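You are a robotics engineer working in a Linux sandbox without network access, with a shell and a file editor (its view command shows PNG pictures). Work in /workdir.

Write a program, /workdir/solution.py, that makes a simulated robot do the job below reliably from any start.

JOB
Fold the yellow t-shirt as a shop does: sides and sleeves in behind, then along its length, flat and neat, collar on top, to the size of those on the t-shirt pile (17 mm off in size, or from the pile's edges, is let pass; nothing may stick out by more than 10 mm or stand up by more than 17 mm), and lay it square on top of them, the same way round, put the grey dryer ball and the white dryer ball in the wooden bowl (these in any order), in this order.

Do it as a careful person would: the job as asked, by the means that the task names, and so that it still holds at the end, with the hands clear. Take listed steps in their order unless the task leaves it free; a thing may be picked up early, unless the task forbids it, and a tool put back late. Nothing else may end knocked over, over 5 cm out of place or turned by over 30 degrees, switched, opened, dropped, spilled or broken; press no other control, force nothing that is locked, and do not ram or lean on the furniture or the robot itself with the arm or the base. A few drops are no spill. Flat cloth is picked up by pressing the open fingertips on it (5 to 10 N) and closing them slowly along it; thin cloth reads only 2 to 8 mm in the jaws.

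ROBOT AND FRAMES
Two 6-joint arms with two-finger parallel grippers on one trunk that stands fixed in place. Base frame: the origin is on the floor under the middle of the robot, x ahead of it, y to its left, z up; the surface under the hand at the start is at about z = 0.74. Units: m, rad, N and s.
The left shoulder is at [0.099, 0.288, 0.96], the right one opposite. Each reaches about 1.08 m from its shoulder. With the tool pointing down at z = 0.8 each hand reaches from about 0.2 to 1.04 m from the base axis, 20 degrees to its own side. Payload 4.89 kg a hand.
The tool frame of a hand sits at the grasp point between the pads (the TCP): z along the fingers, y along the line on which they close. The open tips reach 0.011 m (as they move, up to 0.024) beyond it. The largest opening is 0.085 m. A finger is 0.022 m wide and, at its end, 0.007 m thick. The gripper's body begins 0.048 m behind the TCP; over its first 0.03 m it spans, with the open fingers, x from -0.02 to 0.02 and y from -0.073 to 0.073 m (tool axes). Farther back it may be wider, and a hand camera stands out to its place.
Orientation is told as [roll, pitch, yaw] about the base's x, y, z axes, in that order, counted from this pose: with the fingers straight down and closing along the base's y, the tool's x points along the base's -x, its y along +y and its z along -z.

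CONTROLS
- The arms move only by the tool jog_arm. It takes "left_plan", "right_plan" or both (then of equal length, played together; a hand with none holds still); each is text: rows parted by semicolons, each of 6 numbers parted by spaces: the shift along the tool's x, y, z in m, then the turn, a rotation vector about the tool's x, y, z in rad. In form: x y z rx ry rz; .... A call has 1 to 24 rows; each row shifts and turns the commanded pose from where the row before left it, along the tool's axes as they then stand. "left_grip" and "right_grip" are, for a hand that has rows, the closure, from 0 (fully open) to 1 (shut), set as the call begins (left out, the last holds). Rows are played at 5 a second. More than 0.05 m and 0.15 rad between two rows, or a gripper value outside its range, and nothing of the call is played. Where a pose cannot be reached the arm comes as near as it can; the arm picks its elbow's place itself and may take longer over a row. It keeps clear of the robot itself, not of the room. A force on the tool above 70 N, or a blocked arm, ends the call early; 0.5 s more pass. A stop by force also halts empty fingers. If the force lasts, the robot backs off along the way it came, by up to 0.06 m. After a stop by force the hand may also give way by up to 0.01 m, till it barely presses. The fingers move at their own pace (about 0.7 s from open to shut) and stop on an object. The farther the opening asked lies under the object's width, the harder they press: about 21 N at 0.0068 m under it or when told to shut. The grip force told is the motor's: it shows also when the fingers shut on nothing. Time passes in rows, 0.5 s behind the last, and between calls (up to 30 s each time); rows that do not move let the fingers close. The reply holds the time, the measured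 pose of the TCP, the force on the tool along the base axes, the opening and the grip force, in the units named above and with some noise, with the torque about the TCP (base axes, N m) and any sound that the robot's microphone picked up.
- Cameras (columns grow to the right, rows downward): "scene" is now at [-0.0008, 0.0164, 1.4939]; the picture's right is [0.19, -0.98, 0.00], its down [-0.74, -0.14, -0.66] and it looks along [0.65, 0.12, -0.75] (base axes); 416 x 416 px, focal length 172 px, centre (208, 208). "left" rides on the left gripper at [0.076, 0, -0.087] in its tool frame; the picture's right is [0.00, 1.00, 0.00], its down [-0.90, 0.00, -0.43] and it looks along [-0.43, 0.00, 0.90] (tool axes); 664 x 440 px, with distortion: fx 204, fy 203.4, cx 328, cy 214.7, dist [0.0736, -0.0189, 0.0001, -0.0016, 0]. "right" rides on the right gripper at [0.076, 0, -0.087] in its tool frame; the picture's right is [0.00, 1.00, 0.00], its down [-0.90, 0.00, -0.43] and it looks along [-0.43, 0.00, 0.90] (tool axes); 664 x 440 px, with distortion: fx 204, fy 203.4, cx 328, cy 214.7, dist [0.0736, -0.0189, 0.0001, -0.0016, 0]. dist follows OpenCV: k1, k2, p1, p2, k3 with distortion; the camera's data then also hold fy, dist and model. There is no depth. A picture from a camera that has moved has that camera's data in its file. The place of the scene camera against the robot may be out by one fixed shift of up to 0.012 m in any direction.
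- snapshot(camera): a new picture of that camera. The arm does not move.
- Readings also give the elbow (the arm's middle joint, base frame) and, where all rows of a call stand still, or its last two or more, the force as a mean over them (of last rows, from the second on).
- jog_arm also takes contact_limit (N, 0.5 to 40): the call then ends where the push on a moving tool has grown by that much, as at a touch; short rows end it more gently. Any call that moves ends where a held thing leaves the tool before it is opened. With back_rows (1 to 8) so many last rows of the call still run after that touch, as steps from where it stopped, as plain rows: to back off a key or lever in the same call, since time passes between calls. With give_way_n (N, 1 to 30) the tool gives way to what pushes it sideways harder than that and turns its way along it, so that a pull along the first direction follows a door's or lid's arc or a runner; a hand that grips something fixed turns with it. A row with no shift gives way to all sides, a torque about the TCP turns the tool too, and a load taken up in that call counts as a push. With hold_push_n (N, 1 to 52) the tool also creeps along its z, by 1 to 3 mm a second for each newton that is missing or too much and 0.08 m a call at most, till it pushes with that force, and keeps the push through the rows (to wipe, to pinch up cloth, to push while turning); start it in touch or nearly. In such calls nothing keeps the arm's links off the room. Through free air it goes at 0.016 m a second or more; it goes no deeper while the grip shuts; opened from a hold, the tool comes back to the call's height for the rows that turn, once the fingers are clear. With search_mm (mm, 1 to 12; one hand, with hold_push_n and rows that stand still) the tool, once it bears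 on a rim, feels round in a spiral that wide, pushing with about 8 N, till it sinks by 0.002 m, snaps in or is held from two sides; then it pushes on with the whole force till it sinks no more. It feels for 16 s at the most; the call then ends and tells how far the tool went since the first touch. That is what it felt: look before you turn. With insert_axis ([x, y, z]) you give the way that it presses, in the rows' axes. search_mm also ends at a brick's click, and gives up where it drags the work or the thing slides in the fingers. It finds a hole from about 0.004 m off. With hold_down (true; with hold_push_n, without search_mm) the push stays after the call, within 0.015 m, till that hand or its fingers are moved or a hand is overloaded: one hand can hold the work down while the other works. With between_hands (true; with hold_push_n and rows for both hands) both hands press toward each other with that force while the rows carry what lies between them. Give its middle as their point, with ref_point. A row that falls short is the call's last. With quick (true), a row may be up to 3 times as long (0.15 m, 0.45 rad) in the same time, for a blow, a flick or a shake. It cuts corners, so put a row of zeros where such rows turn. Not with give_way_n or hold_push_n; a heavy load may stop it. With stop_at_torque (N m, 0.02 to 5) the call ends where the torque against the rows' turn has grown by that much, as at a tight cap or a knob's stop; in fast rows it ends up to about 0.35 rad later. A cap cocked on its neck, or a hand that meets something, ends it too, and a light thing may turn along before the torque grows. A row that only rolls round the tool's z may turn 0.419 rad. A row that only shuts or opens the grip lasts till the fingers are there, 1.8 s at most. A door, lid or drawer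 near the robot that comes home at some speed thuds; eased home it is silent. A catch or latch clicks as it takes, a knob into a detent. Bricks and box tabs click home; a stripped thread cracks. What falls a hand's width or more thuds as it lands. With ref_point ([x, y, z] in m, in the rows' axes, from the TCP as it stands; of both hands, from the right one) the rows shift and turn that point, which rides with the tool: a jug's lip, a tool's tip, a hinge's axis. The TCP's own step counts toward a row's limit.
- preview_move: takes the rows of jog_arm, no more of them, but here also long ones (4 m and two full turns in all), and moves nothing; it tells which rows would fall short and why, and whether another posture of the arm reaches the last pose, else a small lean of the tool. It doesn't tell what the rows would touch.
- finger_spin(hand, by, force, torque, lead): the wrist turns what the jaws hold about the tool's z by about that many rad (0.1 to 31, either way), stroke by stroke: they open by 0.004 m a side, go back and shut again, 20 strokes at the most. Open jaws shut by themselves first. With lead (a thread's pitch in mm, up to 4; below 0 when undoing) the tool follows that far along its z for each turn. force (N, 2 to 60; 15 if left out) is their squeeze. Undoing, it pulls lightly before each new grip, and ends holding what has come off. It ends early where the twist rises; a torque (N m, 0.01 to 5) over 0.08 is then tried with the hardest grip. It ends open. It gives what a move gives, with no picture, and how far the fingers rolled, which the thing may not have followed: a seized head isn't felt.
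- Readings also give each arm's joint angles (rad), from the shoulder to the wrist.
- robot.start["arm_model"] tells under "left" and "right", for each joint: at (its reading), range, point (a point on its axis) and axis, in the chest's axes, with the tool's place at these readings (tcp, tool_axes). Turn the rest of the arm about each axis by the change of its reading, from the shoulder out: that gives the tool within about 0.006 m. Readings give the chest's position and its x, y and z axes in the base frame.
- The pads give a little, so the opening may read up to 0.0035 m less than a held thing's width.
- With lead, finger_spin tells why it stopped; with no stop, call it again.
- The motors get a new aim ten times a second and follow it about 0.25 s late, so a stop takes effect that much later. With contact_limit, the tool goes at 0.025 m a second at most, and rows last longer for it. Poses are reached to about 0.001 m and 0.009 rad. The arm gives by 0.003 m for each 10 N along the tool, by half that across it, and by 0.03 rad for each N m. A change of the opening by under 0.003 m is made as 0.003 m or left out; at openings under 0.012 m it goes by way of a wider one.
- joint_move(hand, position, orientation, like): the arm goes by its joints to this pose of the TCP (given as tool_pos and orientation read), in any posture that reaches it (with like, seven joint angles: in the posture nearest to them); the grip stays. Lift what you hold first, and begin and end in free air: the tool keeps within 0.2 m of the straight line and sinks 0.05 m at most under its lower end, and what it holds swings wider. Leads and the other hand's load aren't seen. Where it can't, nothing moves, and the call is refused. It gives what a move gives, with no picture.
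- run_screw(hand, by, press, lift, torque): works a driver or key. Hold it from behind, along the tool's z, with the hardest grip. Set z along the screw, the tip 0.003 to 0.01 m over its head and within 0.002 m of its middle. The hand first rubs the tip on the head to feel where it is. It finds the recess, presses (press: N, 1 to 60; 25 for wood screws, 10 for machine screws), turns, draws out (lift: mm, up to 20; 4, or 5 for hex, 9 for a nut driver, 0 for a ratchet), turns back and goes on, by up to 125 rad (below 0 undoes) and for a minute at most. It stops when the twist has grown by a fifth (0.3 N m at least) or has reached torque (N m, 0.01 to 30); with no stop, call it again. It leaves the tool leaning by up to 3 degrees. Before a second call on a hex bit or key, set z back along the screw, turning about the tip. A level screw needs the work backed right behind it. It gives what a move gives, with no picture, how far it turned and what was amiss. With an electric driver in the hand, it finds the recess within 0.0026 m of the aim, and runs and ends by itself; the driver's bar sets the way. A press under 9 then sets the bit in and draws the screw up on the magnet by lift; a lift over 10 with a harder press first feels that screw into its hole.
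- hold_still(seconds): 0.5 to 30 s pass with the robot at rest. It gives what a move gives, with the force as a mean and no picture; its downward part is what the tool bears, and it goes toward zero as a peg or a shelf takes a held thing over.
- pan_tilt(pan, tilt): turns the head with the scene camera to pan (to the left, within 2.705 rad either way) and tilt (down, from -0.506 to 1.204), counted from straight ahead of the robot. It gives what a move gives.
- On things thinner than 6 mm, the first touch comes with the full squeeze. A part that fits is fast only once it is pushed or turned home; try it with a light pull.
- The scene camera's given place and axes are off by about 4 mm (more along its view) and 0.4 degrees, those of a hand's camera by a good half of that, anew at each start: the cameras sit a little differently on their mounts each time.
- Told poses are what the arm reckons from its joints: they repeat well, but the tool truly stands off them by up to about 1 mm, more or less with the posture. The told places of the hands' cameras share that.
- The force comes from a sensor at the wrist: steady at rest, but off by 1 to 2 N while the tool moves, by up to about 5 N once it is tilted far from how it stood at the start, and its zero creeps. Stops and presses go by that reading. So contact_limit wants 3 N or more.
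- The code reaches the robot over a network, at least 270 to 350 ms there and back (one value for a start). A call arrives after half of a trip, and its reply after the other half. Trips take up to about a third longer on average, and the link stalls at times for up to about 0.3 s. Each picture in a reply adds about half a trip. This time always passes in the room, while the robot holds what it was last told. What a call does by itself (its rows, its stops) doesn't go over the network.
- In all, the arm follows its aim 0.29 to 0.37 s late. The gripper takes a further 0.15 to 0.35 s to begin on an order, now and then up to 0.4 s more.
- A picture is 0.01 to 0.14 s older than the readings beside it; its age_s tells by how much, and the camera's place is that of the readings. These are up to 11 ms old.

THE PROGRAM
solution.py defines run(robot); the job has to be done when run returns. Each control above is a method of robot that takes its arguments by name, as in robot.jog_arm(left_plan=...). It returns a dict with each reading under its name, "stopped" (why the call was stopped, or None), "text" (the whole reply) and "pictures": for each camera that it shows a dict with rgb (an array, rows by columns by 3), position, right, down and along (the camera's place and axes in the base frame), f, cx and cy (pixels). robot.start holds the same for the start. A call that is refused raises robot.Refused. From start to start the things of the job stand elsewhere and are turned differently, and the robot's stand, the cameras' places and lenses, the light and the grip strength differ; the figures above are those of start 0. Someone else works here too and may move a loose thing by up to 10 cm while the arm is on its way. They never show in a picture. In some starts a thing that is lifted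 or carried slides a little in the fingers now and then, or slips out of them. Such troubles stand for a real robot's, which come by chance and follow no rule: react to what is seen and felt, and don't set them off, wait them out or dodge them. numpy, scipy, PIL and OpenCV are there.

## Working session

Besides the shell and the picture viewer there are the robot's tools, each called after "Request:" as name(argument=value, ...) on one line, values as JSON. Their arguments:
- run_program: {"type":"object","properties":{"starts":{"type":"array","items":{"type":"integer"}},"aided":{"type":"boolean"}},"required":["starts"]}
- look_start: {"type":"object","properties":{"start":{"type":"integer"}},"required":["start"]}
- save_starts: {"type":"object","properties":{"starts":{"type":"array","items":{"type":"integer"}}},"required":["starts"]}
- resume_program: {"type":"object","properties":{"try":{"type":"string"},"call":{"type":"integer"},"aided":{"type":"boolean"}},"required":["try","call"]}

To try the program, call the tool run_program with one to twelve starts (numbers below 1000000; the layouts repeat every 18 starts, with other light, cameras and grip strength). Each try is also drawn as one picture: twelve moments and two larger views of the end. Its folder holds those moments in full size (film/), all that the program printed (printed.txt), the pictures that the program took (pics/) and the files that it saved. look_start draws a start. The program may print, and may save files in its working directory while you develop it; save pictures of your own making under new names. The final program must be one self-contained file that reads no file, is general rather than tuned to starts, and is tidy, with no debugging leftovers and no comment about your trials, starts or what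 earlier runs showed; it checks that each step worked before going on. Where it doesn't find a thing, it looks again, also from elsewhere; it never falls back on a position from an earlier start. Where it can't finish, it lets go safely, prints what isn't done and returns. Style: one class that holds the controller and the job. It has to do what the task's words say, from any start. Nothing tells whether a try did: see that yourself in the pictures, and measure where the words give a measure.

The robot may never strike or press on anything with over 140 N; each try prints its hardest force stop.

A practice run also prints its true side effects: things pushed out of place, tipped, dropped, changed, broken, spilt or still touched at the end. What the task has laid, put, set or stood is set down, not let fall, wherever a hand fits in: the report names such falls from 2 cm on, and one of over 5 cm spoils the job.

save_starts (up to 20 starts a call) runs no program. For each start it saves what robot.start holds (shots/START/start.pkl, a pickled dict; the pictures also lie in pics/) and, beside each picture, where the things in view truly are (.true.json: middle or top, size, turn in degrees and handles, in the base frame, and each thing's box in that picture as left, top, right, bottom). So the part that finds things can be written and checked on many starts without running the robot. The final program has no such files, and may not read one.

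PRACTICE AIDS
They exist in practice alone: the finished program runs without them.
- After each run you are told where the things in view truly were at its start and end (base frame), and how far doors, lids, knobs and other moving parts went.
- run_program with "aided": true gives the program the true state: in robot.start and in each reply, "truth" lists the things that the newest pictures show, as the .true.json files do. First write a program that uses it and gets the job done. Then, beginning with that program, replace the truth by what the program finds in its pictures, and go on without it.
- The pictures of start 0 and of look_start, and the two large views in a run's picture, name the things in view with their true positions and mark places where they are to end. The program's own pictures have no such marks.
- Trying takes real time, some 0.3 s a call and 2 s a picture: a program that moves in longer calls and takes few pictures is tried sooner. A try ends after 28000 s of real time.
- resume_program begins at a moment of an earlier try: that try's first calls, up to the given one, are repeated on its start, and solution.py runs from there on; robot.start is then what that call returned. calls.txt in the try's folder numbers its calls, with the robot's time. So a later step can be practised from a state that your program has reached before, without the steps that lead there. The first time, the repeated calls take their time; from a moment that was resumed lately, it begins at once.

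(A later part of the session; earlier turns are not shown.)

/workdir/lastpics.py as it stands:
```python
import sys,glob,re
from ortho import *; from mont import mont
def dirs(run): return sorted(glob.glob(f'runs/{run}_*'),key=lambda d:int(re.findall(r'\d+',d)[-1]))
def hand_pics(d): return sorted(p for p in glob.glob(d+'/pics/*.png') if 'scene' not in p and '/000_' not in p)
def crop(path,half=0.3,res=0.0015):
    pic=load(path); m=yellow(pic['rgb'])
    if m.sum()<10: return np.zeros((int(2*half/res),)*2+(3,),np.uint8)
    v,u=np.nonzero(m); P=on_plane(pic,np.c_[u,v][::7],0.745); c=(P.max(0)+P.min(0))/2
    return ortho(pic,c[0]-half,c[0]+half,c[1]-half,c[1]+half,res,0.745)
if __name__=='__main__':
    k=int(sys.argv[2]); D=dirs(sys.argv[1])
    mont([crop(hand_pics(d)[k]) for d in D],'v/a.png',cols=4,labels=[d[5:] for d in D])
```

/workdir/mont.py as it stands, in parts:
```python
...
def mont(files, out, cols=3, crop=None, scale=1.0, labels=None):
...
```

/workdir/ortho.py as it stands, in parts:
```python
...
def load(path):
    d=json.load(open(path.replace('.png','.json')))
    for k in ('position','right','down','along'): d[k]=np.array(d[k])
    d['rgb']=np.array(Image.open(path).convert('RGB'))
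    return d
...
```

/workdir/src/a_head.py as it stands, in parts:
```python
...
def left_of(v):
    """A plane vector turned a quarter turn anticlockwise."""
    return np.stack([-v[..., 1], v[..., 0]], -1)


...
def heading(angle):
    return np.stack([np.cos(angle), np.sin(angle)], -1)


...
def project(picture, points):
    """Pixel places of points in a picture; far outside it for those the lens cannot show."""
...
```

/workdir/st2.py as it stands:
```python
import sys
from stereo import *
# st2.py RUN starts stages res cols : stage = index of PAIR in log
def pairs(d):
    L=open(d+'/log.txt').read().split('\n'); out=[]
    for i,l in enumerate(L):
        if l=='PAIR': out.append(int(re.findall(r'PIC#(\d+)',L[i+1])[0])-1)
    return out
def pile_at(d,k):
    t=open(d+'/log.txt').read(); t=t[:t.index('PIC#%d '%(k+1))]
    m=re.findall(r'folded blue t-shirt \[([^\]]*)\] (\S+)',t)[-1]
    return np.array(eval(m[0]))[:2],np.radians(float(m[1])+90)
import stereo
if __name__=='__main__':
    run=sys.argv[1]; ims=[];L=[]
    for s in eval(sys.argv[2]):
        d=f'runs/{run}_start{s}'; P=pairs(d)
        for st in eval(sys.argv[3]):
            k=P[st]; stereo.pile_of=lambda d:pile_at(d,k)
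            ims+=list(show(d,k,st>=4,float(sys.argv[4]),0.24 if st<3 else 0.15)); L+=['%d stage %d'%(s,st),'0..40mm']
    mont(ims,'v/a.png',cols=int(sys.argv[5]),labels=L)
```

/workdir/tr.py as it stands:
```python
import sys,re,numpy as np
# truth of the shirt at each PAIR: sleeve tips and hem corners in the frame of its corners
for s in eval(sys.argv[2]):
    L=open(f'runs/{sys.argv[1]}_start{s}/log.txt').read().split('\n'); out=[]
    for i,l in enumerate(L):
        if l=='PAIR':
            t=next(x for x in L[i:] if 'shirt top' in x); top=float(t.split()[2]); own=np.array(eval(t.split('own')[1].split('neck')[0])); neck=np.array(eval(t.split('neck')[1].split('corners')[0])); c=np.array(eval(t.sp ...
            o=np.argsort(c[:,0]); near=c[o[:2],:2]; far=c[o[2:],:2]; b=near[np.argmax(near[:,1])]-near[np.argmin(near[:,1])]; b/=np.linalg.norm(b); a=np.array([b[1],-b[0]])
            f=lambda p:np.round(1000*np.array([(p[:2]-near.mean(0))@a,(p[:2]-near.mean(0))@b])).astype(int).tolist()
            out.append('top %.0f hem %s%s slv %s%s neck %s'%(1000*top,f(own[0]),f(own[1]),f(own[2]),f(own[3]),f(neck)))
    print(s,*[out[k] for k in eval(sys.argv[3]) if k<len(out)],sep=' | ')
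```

View /workdir/v/a.png

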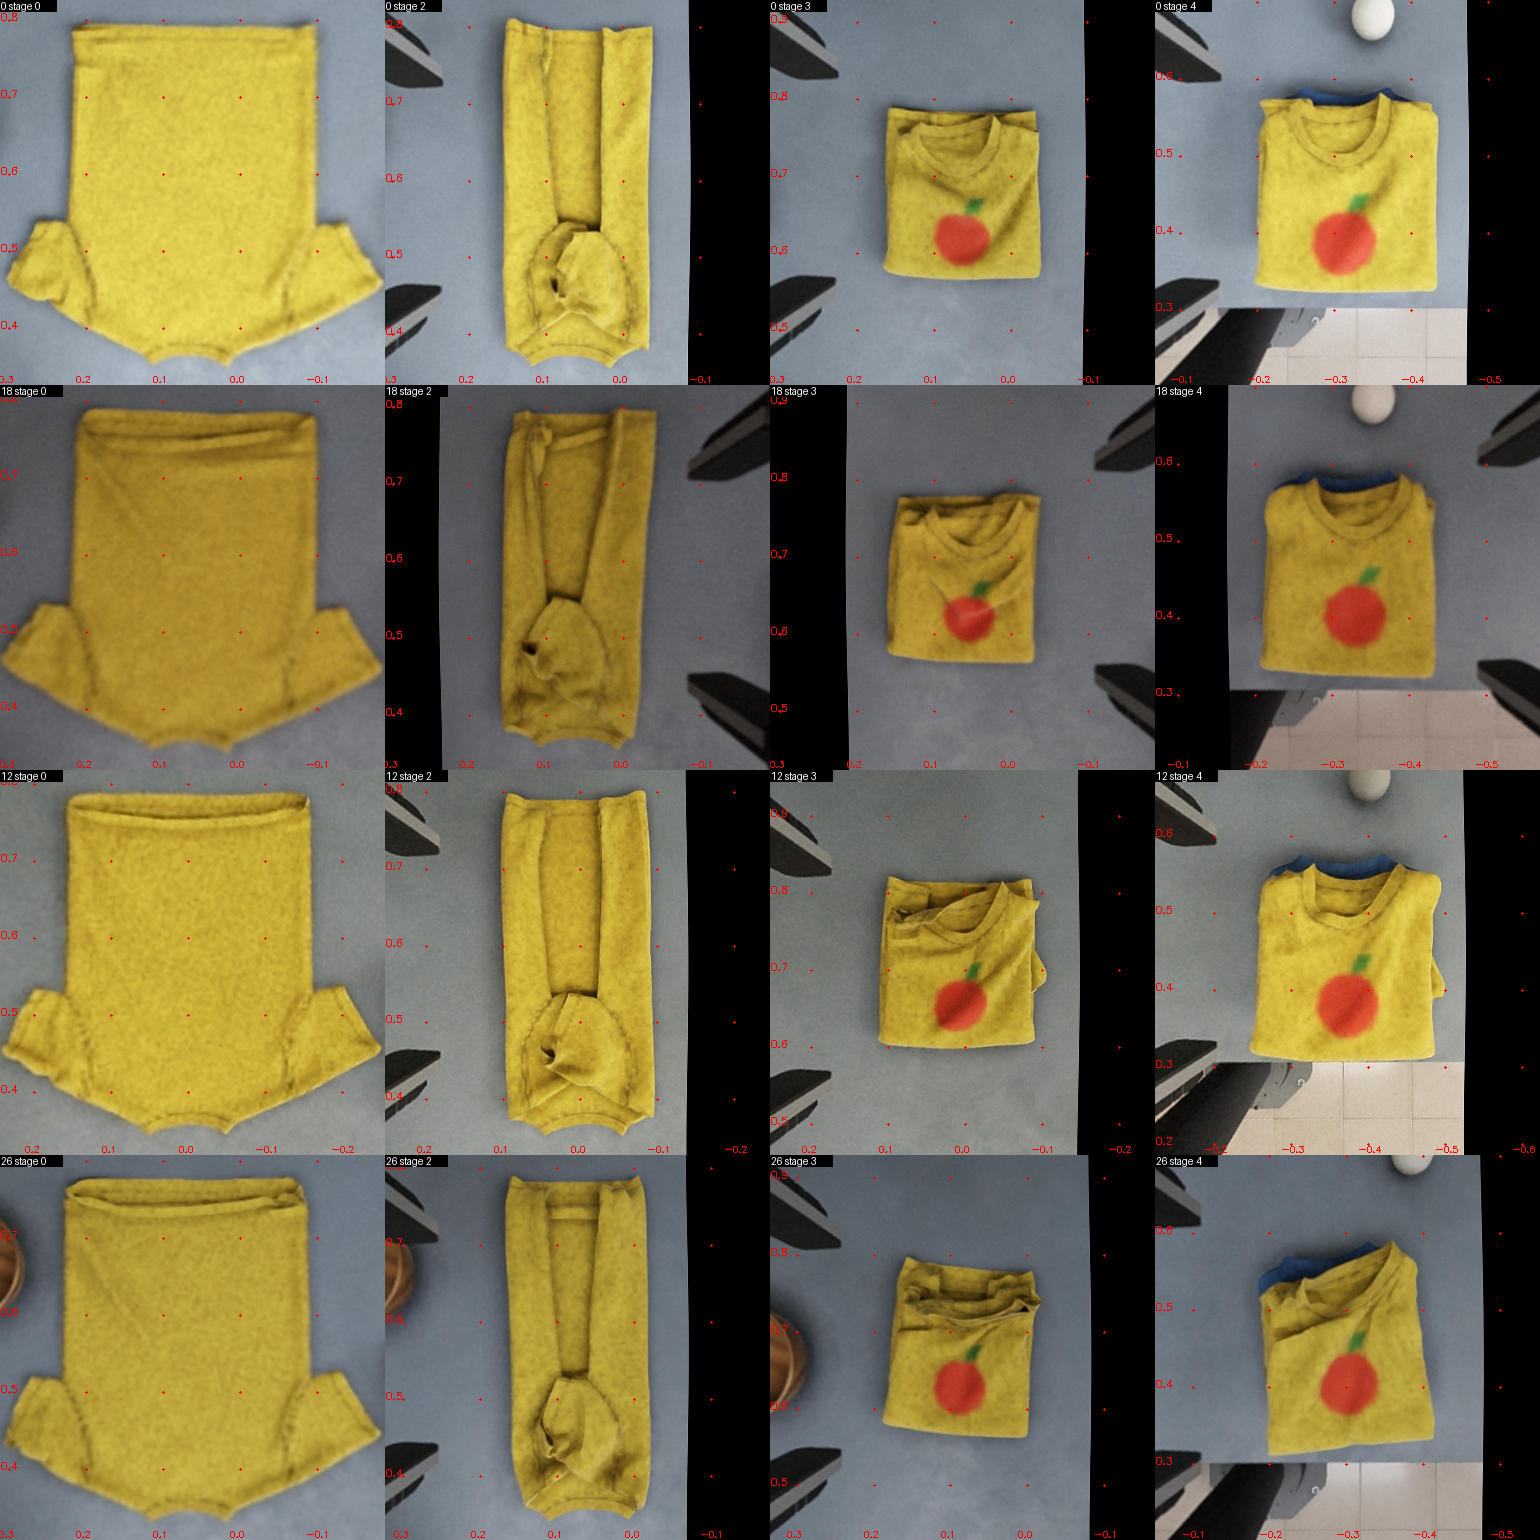

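```bash
cd /workdir; export OMP_NUM_THREADS=1 OPENBLAS_NUM_THREADS=1; python3 st2.py 021 '[0,18,12,26,15,33,11,16]' '[4]' 0.001 4; python3 tr.py 021 '[0,18,12,26,15,33,11,16]' '[2,3,4]' | cut -c1-330; cat stereo.py
```

```text
0 | top 775 hem [415, 34][411, -39] slv [73, 26][88, -30] neck [-10, 9] | top 778 hem [201, 47][200, -23] slv [127, 20][89, -40] neck [187, 12] | top 814 hem [204, 50][206, -26] slv [118, 23][77, -45] neck [194, 11]
18 | top 773 hem [384, 109][418, 34] slv [93, 58][96, -26] neck [2, -20] | top 783 hem [169, 44][197, -27] slv [159, -16][144, 37] neck [188, -9] | top 820 hem [172, 42][192, -37] slv [137, -13][147, 34] neck [195, -5]
12 | top 768 hem [400, 31][403, -29] slv [79, 47][84, -22] neck [-12, -1] | top 792 hem [186, 31][190, -37] slv [75, -114][102, -26] neck [176, -11] | top 826 hem [190, 45][190, -38] slv [77, -112][102, -29] neck [189, -6]
26 | top 780 hem [411, 85][412, 27] slv [83, 47][100, -18] neck [5, -13] | top 806 hem [197, 34][184, -23] slv [157, -13][114, -30] neck [132, -10] | top 839 hem [181, 38][169, -27] slv [144, -14][102, -32] neck [193, -10]
15 | top 774 hem [388, 63][410, 17] slv [68, -30][84, 107] neck [-10, -5] | top 792 hem [169, 28][189, -23] slv [123, -39][108, 44] neck [171, -5] | top 828 hem [171, 36][174, -30] slv [117, -36][100, 40] neck [187, -1]
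33 | top 777 hem [414, -17][405, -74] slv [59, -29][83, 32] neck [-2, 10] | top 791 hem [188, 18][186, -40] slv [108, -59][72, 56] neck [135, -18] | top 828 hem [226, 15][207, -46] slv [121, -50][-11, 30] neck [117, -90]
11 | top 776 hem [406, 61][409, 7] slv [51, -23][72, 40] neck [-11, -10] | top 797 hem [191, 33][188, -10] slv [127, -46][127, 27] neck [138, -19] | top 822 hem [179, 38][180, -8] slv [123, -44][114, 28] neck [203, -10]
16 | top 780 hem [410, 10][399, -49] slv [55, 20][75, 69] neck [-13, 19] | top 779 hem [-1, 52][0, -27] slv [63, 19][79, 60] neck [-6, 20] | top 830 hem [151, 60][174, -29] slv [95, 22][103, 55] neck [161, 25]
import sys,re,json
from lastpics import *
exec(open('src/a_head.py').read())
def heights(a,b,mid,half,z0,z1,res=0.001,sig=5):
    s=np.arange(-half,half,res); X,Y=np.meshgrid(mid[0]-s,mid[1]-s,indexing='ij')
    def hp(p):
        g=p['rgb'].astype(np.float32).mean(2); g=np.log(g+5); return cv2.GaussianBlur(g,(0,0),0.7)-cv2.GaussianBlur(g,(0,0),2.5)
    A,B=hp(a),hp(b); Z=np.arange(z0,z1,0.001); C=[]; G=lambda x:cv2.GaussianBlur(x,(0,0),sig)
    for z in Z:
        P=np.dstack([X,Y,np.full_like(X,z)]); v=[]
        for p,im in ((a,A),(b,B)):
            uv=project(p,P).astype(np.float32); v.append(cv2.remap(im,uv[...,0],uv[...,1],cv2.INTER_CUBIC))
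        C.append(G(v[0]*v[1])/np.sqrt(G(v[0]**2)*G(v[1]**2)+1e-12))
    C=np.array(C); H=Z[C.argmax(0)]; H=cv2.medianBlur(H.astype(np.float32),5)
    uv=project(a,np.dstack([X,Y,H])).astype(np.float32); rgb=cv2.remap(a['rgb'],uv[...,0],uv[...,1],cv2.INTER_LINEAR)
    return H,C.max(0),rgb,X,Y
def pile_of(d):
    m=re.findall(r'folded blue t-shirt \[([^\]]*)\] (\S+)',open(d+'/log.txt').read())[-1]
    return np.array(eval(m[0]))[:2],np.radians(float(m[1])+90)
def show(d,k,onpile,res=0.001,half=0.15):
    Hs=hand_pics(d); a,b=load(Hs[k]),load(Hs[k+1]); base=0.782 if onpile else 0.74
    v,u=np.nonzero(yellow(a['rgb'])); P=on_plane(a,np.c_[u,v][::7],base+0.01); mid=(P.max(0)+P.min(0))/2
    if onpile: mid,ang=pile_of(d)
    H,c,rgb,X,Y=heights(a,b,mid,half,base-0.005,base+0.06,res,0.005/res)
    flat=cv2.remap(a['rgb'],*project(a,np.dstack([X,Y,np.full_like(X,base+0.014)])).astype(np.float32).transpose(2,0,1),cv2.INTER_LINEAR)
    col=cv2.applyColorMap(np.uint8(np.clip((H-base)/0.04,0,1)*255),cv2.COLORMAP_JET)[...,::-1].copy(); col[(yellow(flat)==0)|(c<0.25)]=0
    if onpile:
        u=heading(ang); box=np.array([mid+i*u*0.1145+j*left_of(u)*0.0945 for i,j in ((1,1),(1,-1),(-1,-1),(-1,1))])
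        for im in (col,flat): cv2.polylines(im,[np.int32((mid+half-box)[:,::-1]/res)],True,(255,255,255) if im is col else (0,0,0),1)
    return flat,col
if __name__=='__main__':
    run=sys.argv[1]; ims=[];L=[]
    for s in eval(sys.argv[2]):
        for k,onp in eval(sys.argv[3]):
            ims+=list(show(f'runs/{run}_start{s}',k,onp,float(sys.argv[4]))); L+=['%d %d'%(s,k),'0..40mm']
    mont(ims,'v/a.png',cols=int(sys.argv[5]),labels=L)
```

View /workdir/v/a.png

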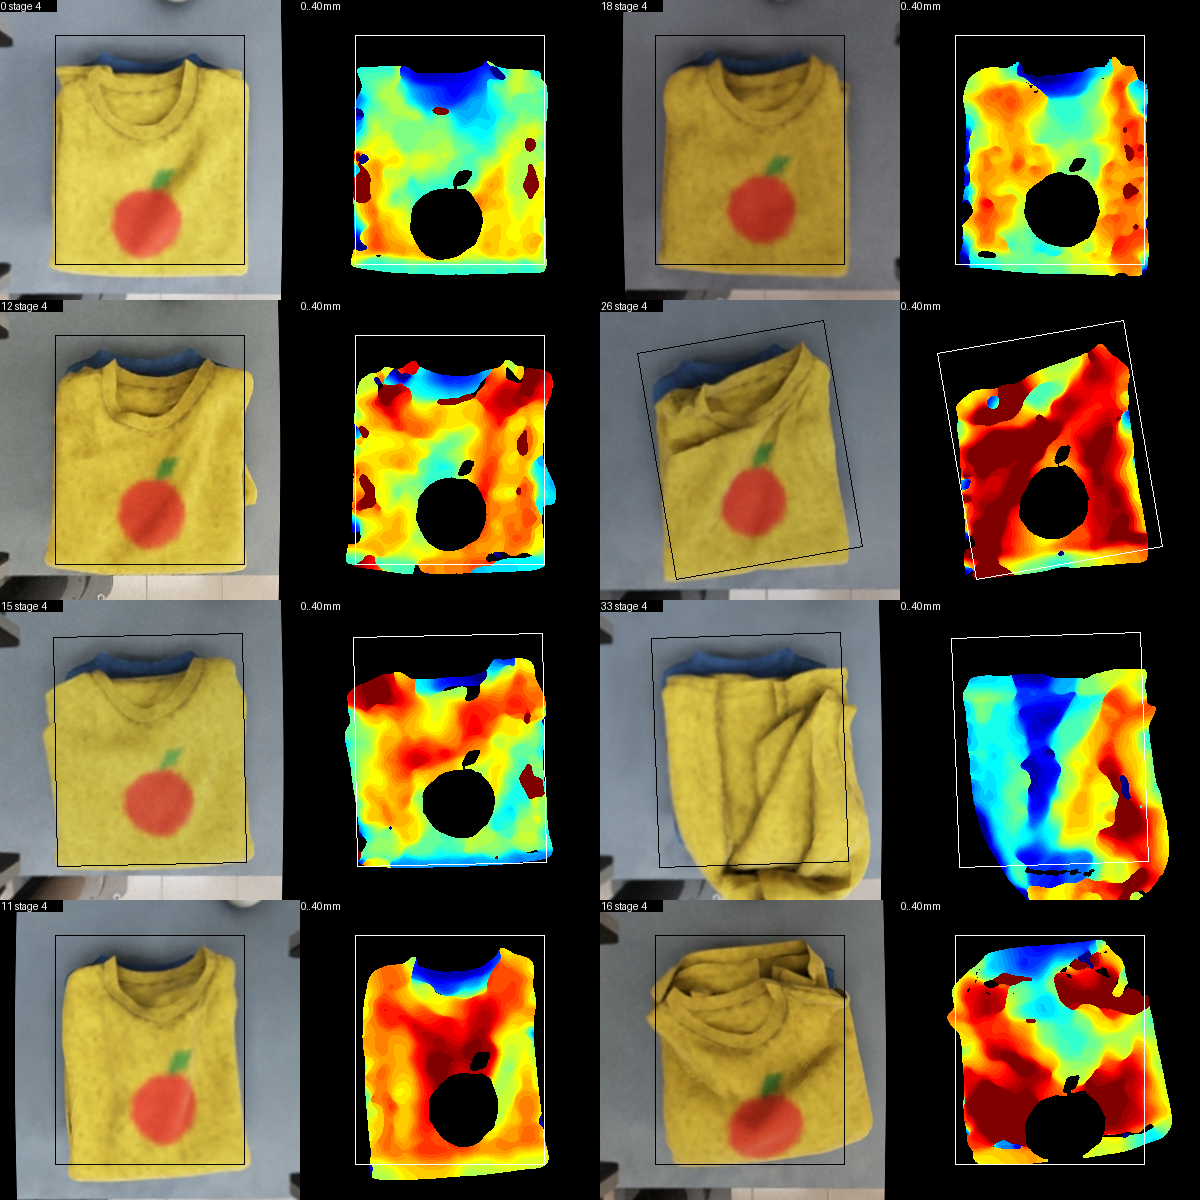

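```bash
cd /workdir; export OMP_NUM_THREADS=1 OPENBLAS_NUM_THREADS=1; grep -n "PIC#\|transfer\|folded blue" runs/021_start0/log.txt | tail -12 | cut -c1-200; python3 - <<'E'
from st2 import *
ims=[]
for s in (0,12,26):
    d=f'runs/021_start{s}'; P=pairs(d); H=hand_pics(d); k=P[3]+2; a=load(H[k]); mid,ang=pile_at(d,k)
    res=0.0006; half=0.15; g=np.arange(-half,half,res); X,Y=np.meshgrid(mid[0]-g,mid[1]-g,indexing='ij')
    im=cv2.remap(a['rgb'],*project(a,np.dstack([X,Y,np.full_like(X,0.776)])).astype(np.float32).transpose(2,0,1),cv2.INTER_CUBIC)
    im=np.uint8(np.clip(im*1.5,0,255))
    u=heading(ang); box=np.array([mid+i*u*0.1145+j*left_of(u)*0.0945 for i,j in ((1,1),(1,-1),(-1,-1),(-1,1))])
    cv2.polylines(im,[np.int32((mid+half-box)[:,::-1]/res)],True,(255,0,0),1); ims.append(im); print(a['position'],mid)
mont(ims,'v/a.png',cols=3,labels=['0','12','26'])
E
python3 -c "
import json
for t in json.load(open('shots/0/pics/000_scene.true.json'))['things'][4:]: print(t)
"
```

```text
120:       folded blue t-shirt [0.473, -0.317, 0.771] -90.0
128:  PIC#12 right
136:  PIC#13 right
150:  PIC#14 right
158:  PIC#15 right
164:  PIC#16 right
168:       folded blue t-shirt [0.473, -0.317, 0.771] -90.0
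170:transfer 0.015707963267948963
182:  PIC#17 right
186:       folded blue t-shirt [0.473, -0.317, 0.771] -90.0
191:  PIC#18 right
195:       folded blue t-shirt [0.473, -0.317, 0.771] -90.0
[ 0.4721 -0.3153  1.0996] [ 0.473 -0.317]
[ 0.4561 -0.3738  1.0993] [ 0.456 -0.371]
[ 0.4658 -0.2978  1.0994] [ 0.464 -0.299]
{'name': 'folded blue t-shirt', 'centre': [0.473, -0.317, 0.771], 'size': [0.189, 0.229, 0.021], 'yaw': -90.0, 'tilt': 0, 'foot_top_z': [0.761, 0.782], 'box': [276, 224, 321, 269]}
{'name': 'wooden bowl', 'centre': [0.662, 0.4, 0.763], 'size': [0.144, 0.14, 0.046], 'yaw': -110.0, 'tilt': 0, 'foot_top_z': [0.74, 0.786], 'box': [153, 186, 178, 206]}
{'name': 'folded green t-shirt', 'centre': [0.472, -0.326, 0.75], 'size': [0.189, 0.229, 0.021], 'yaw': -93.0, 'tilt': 0, 'foot_top_z': [0.738, 0.762], 'box': [278, 244, 320, 273]}
```

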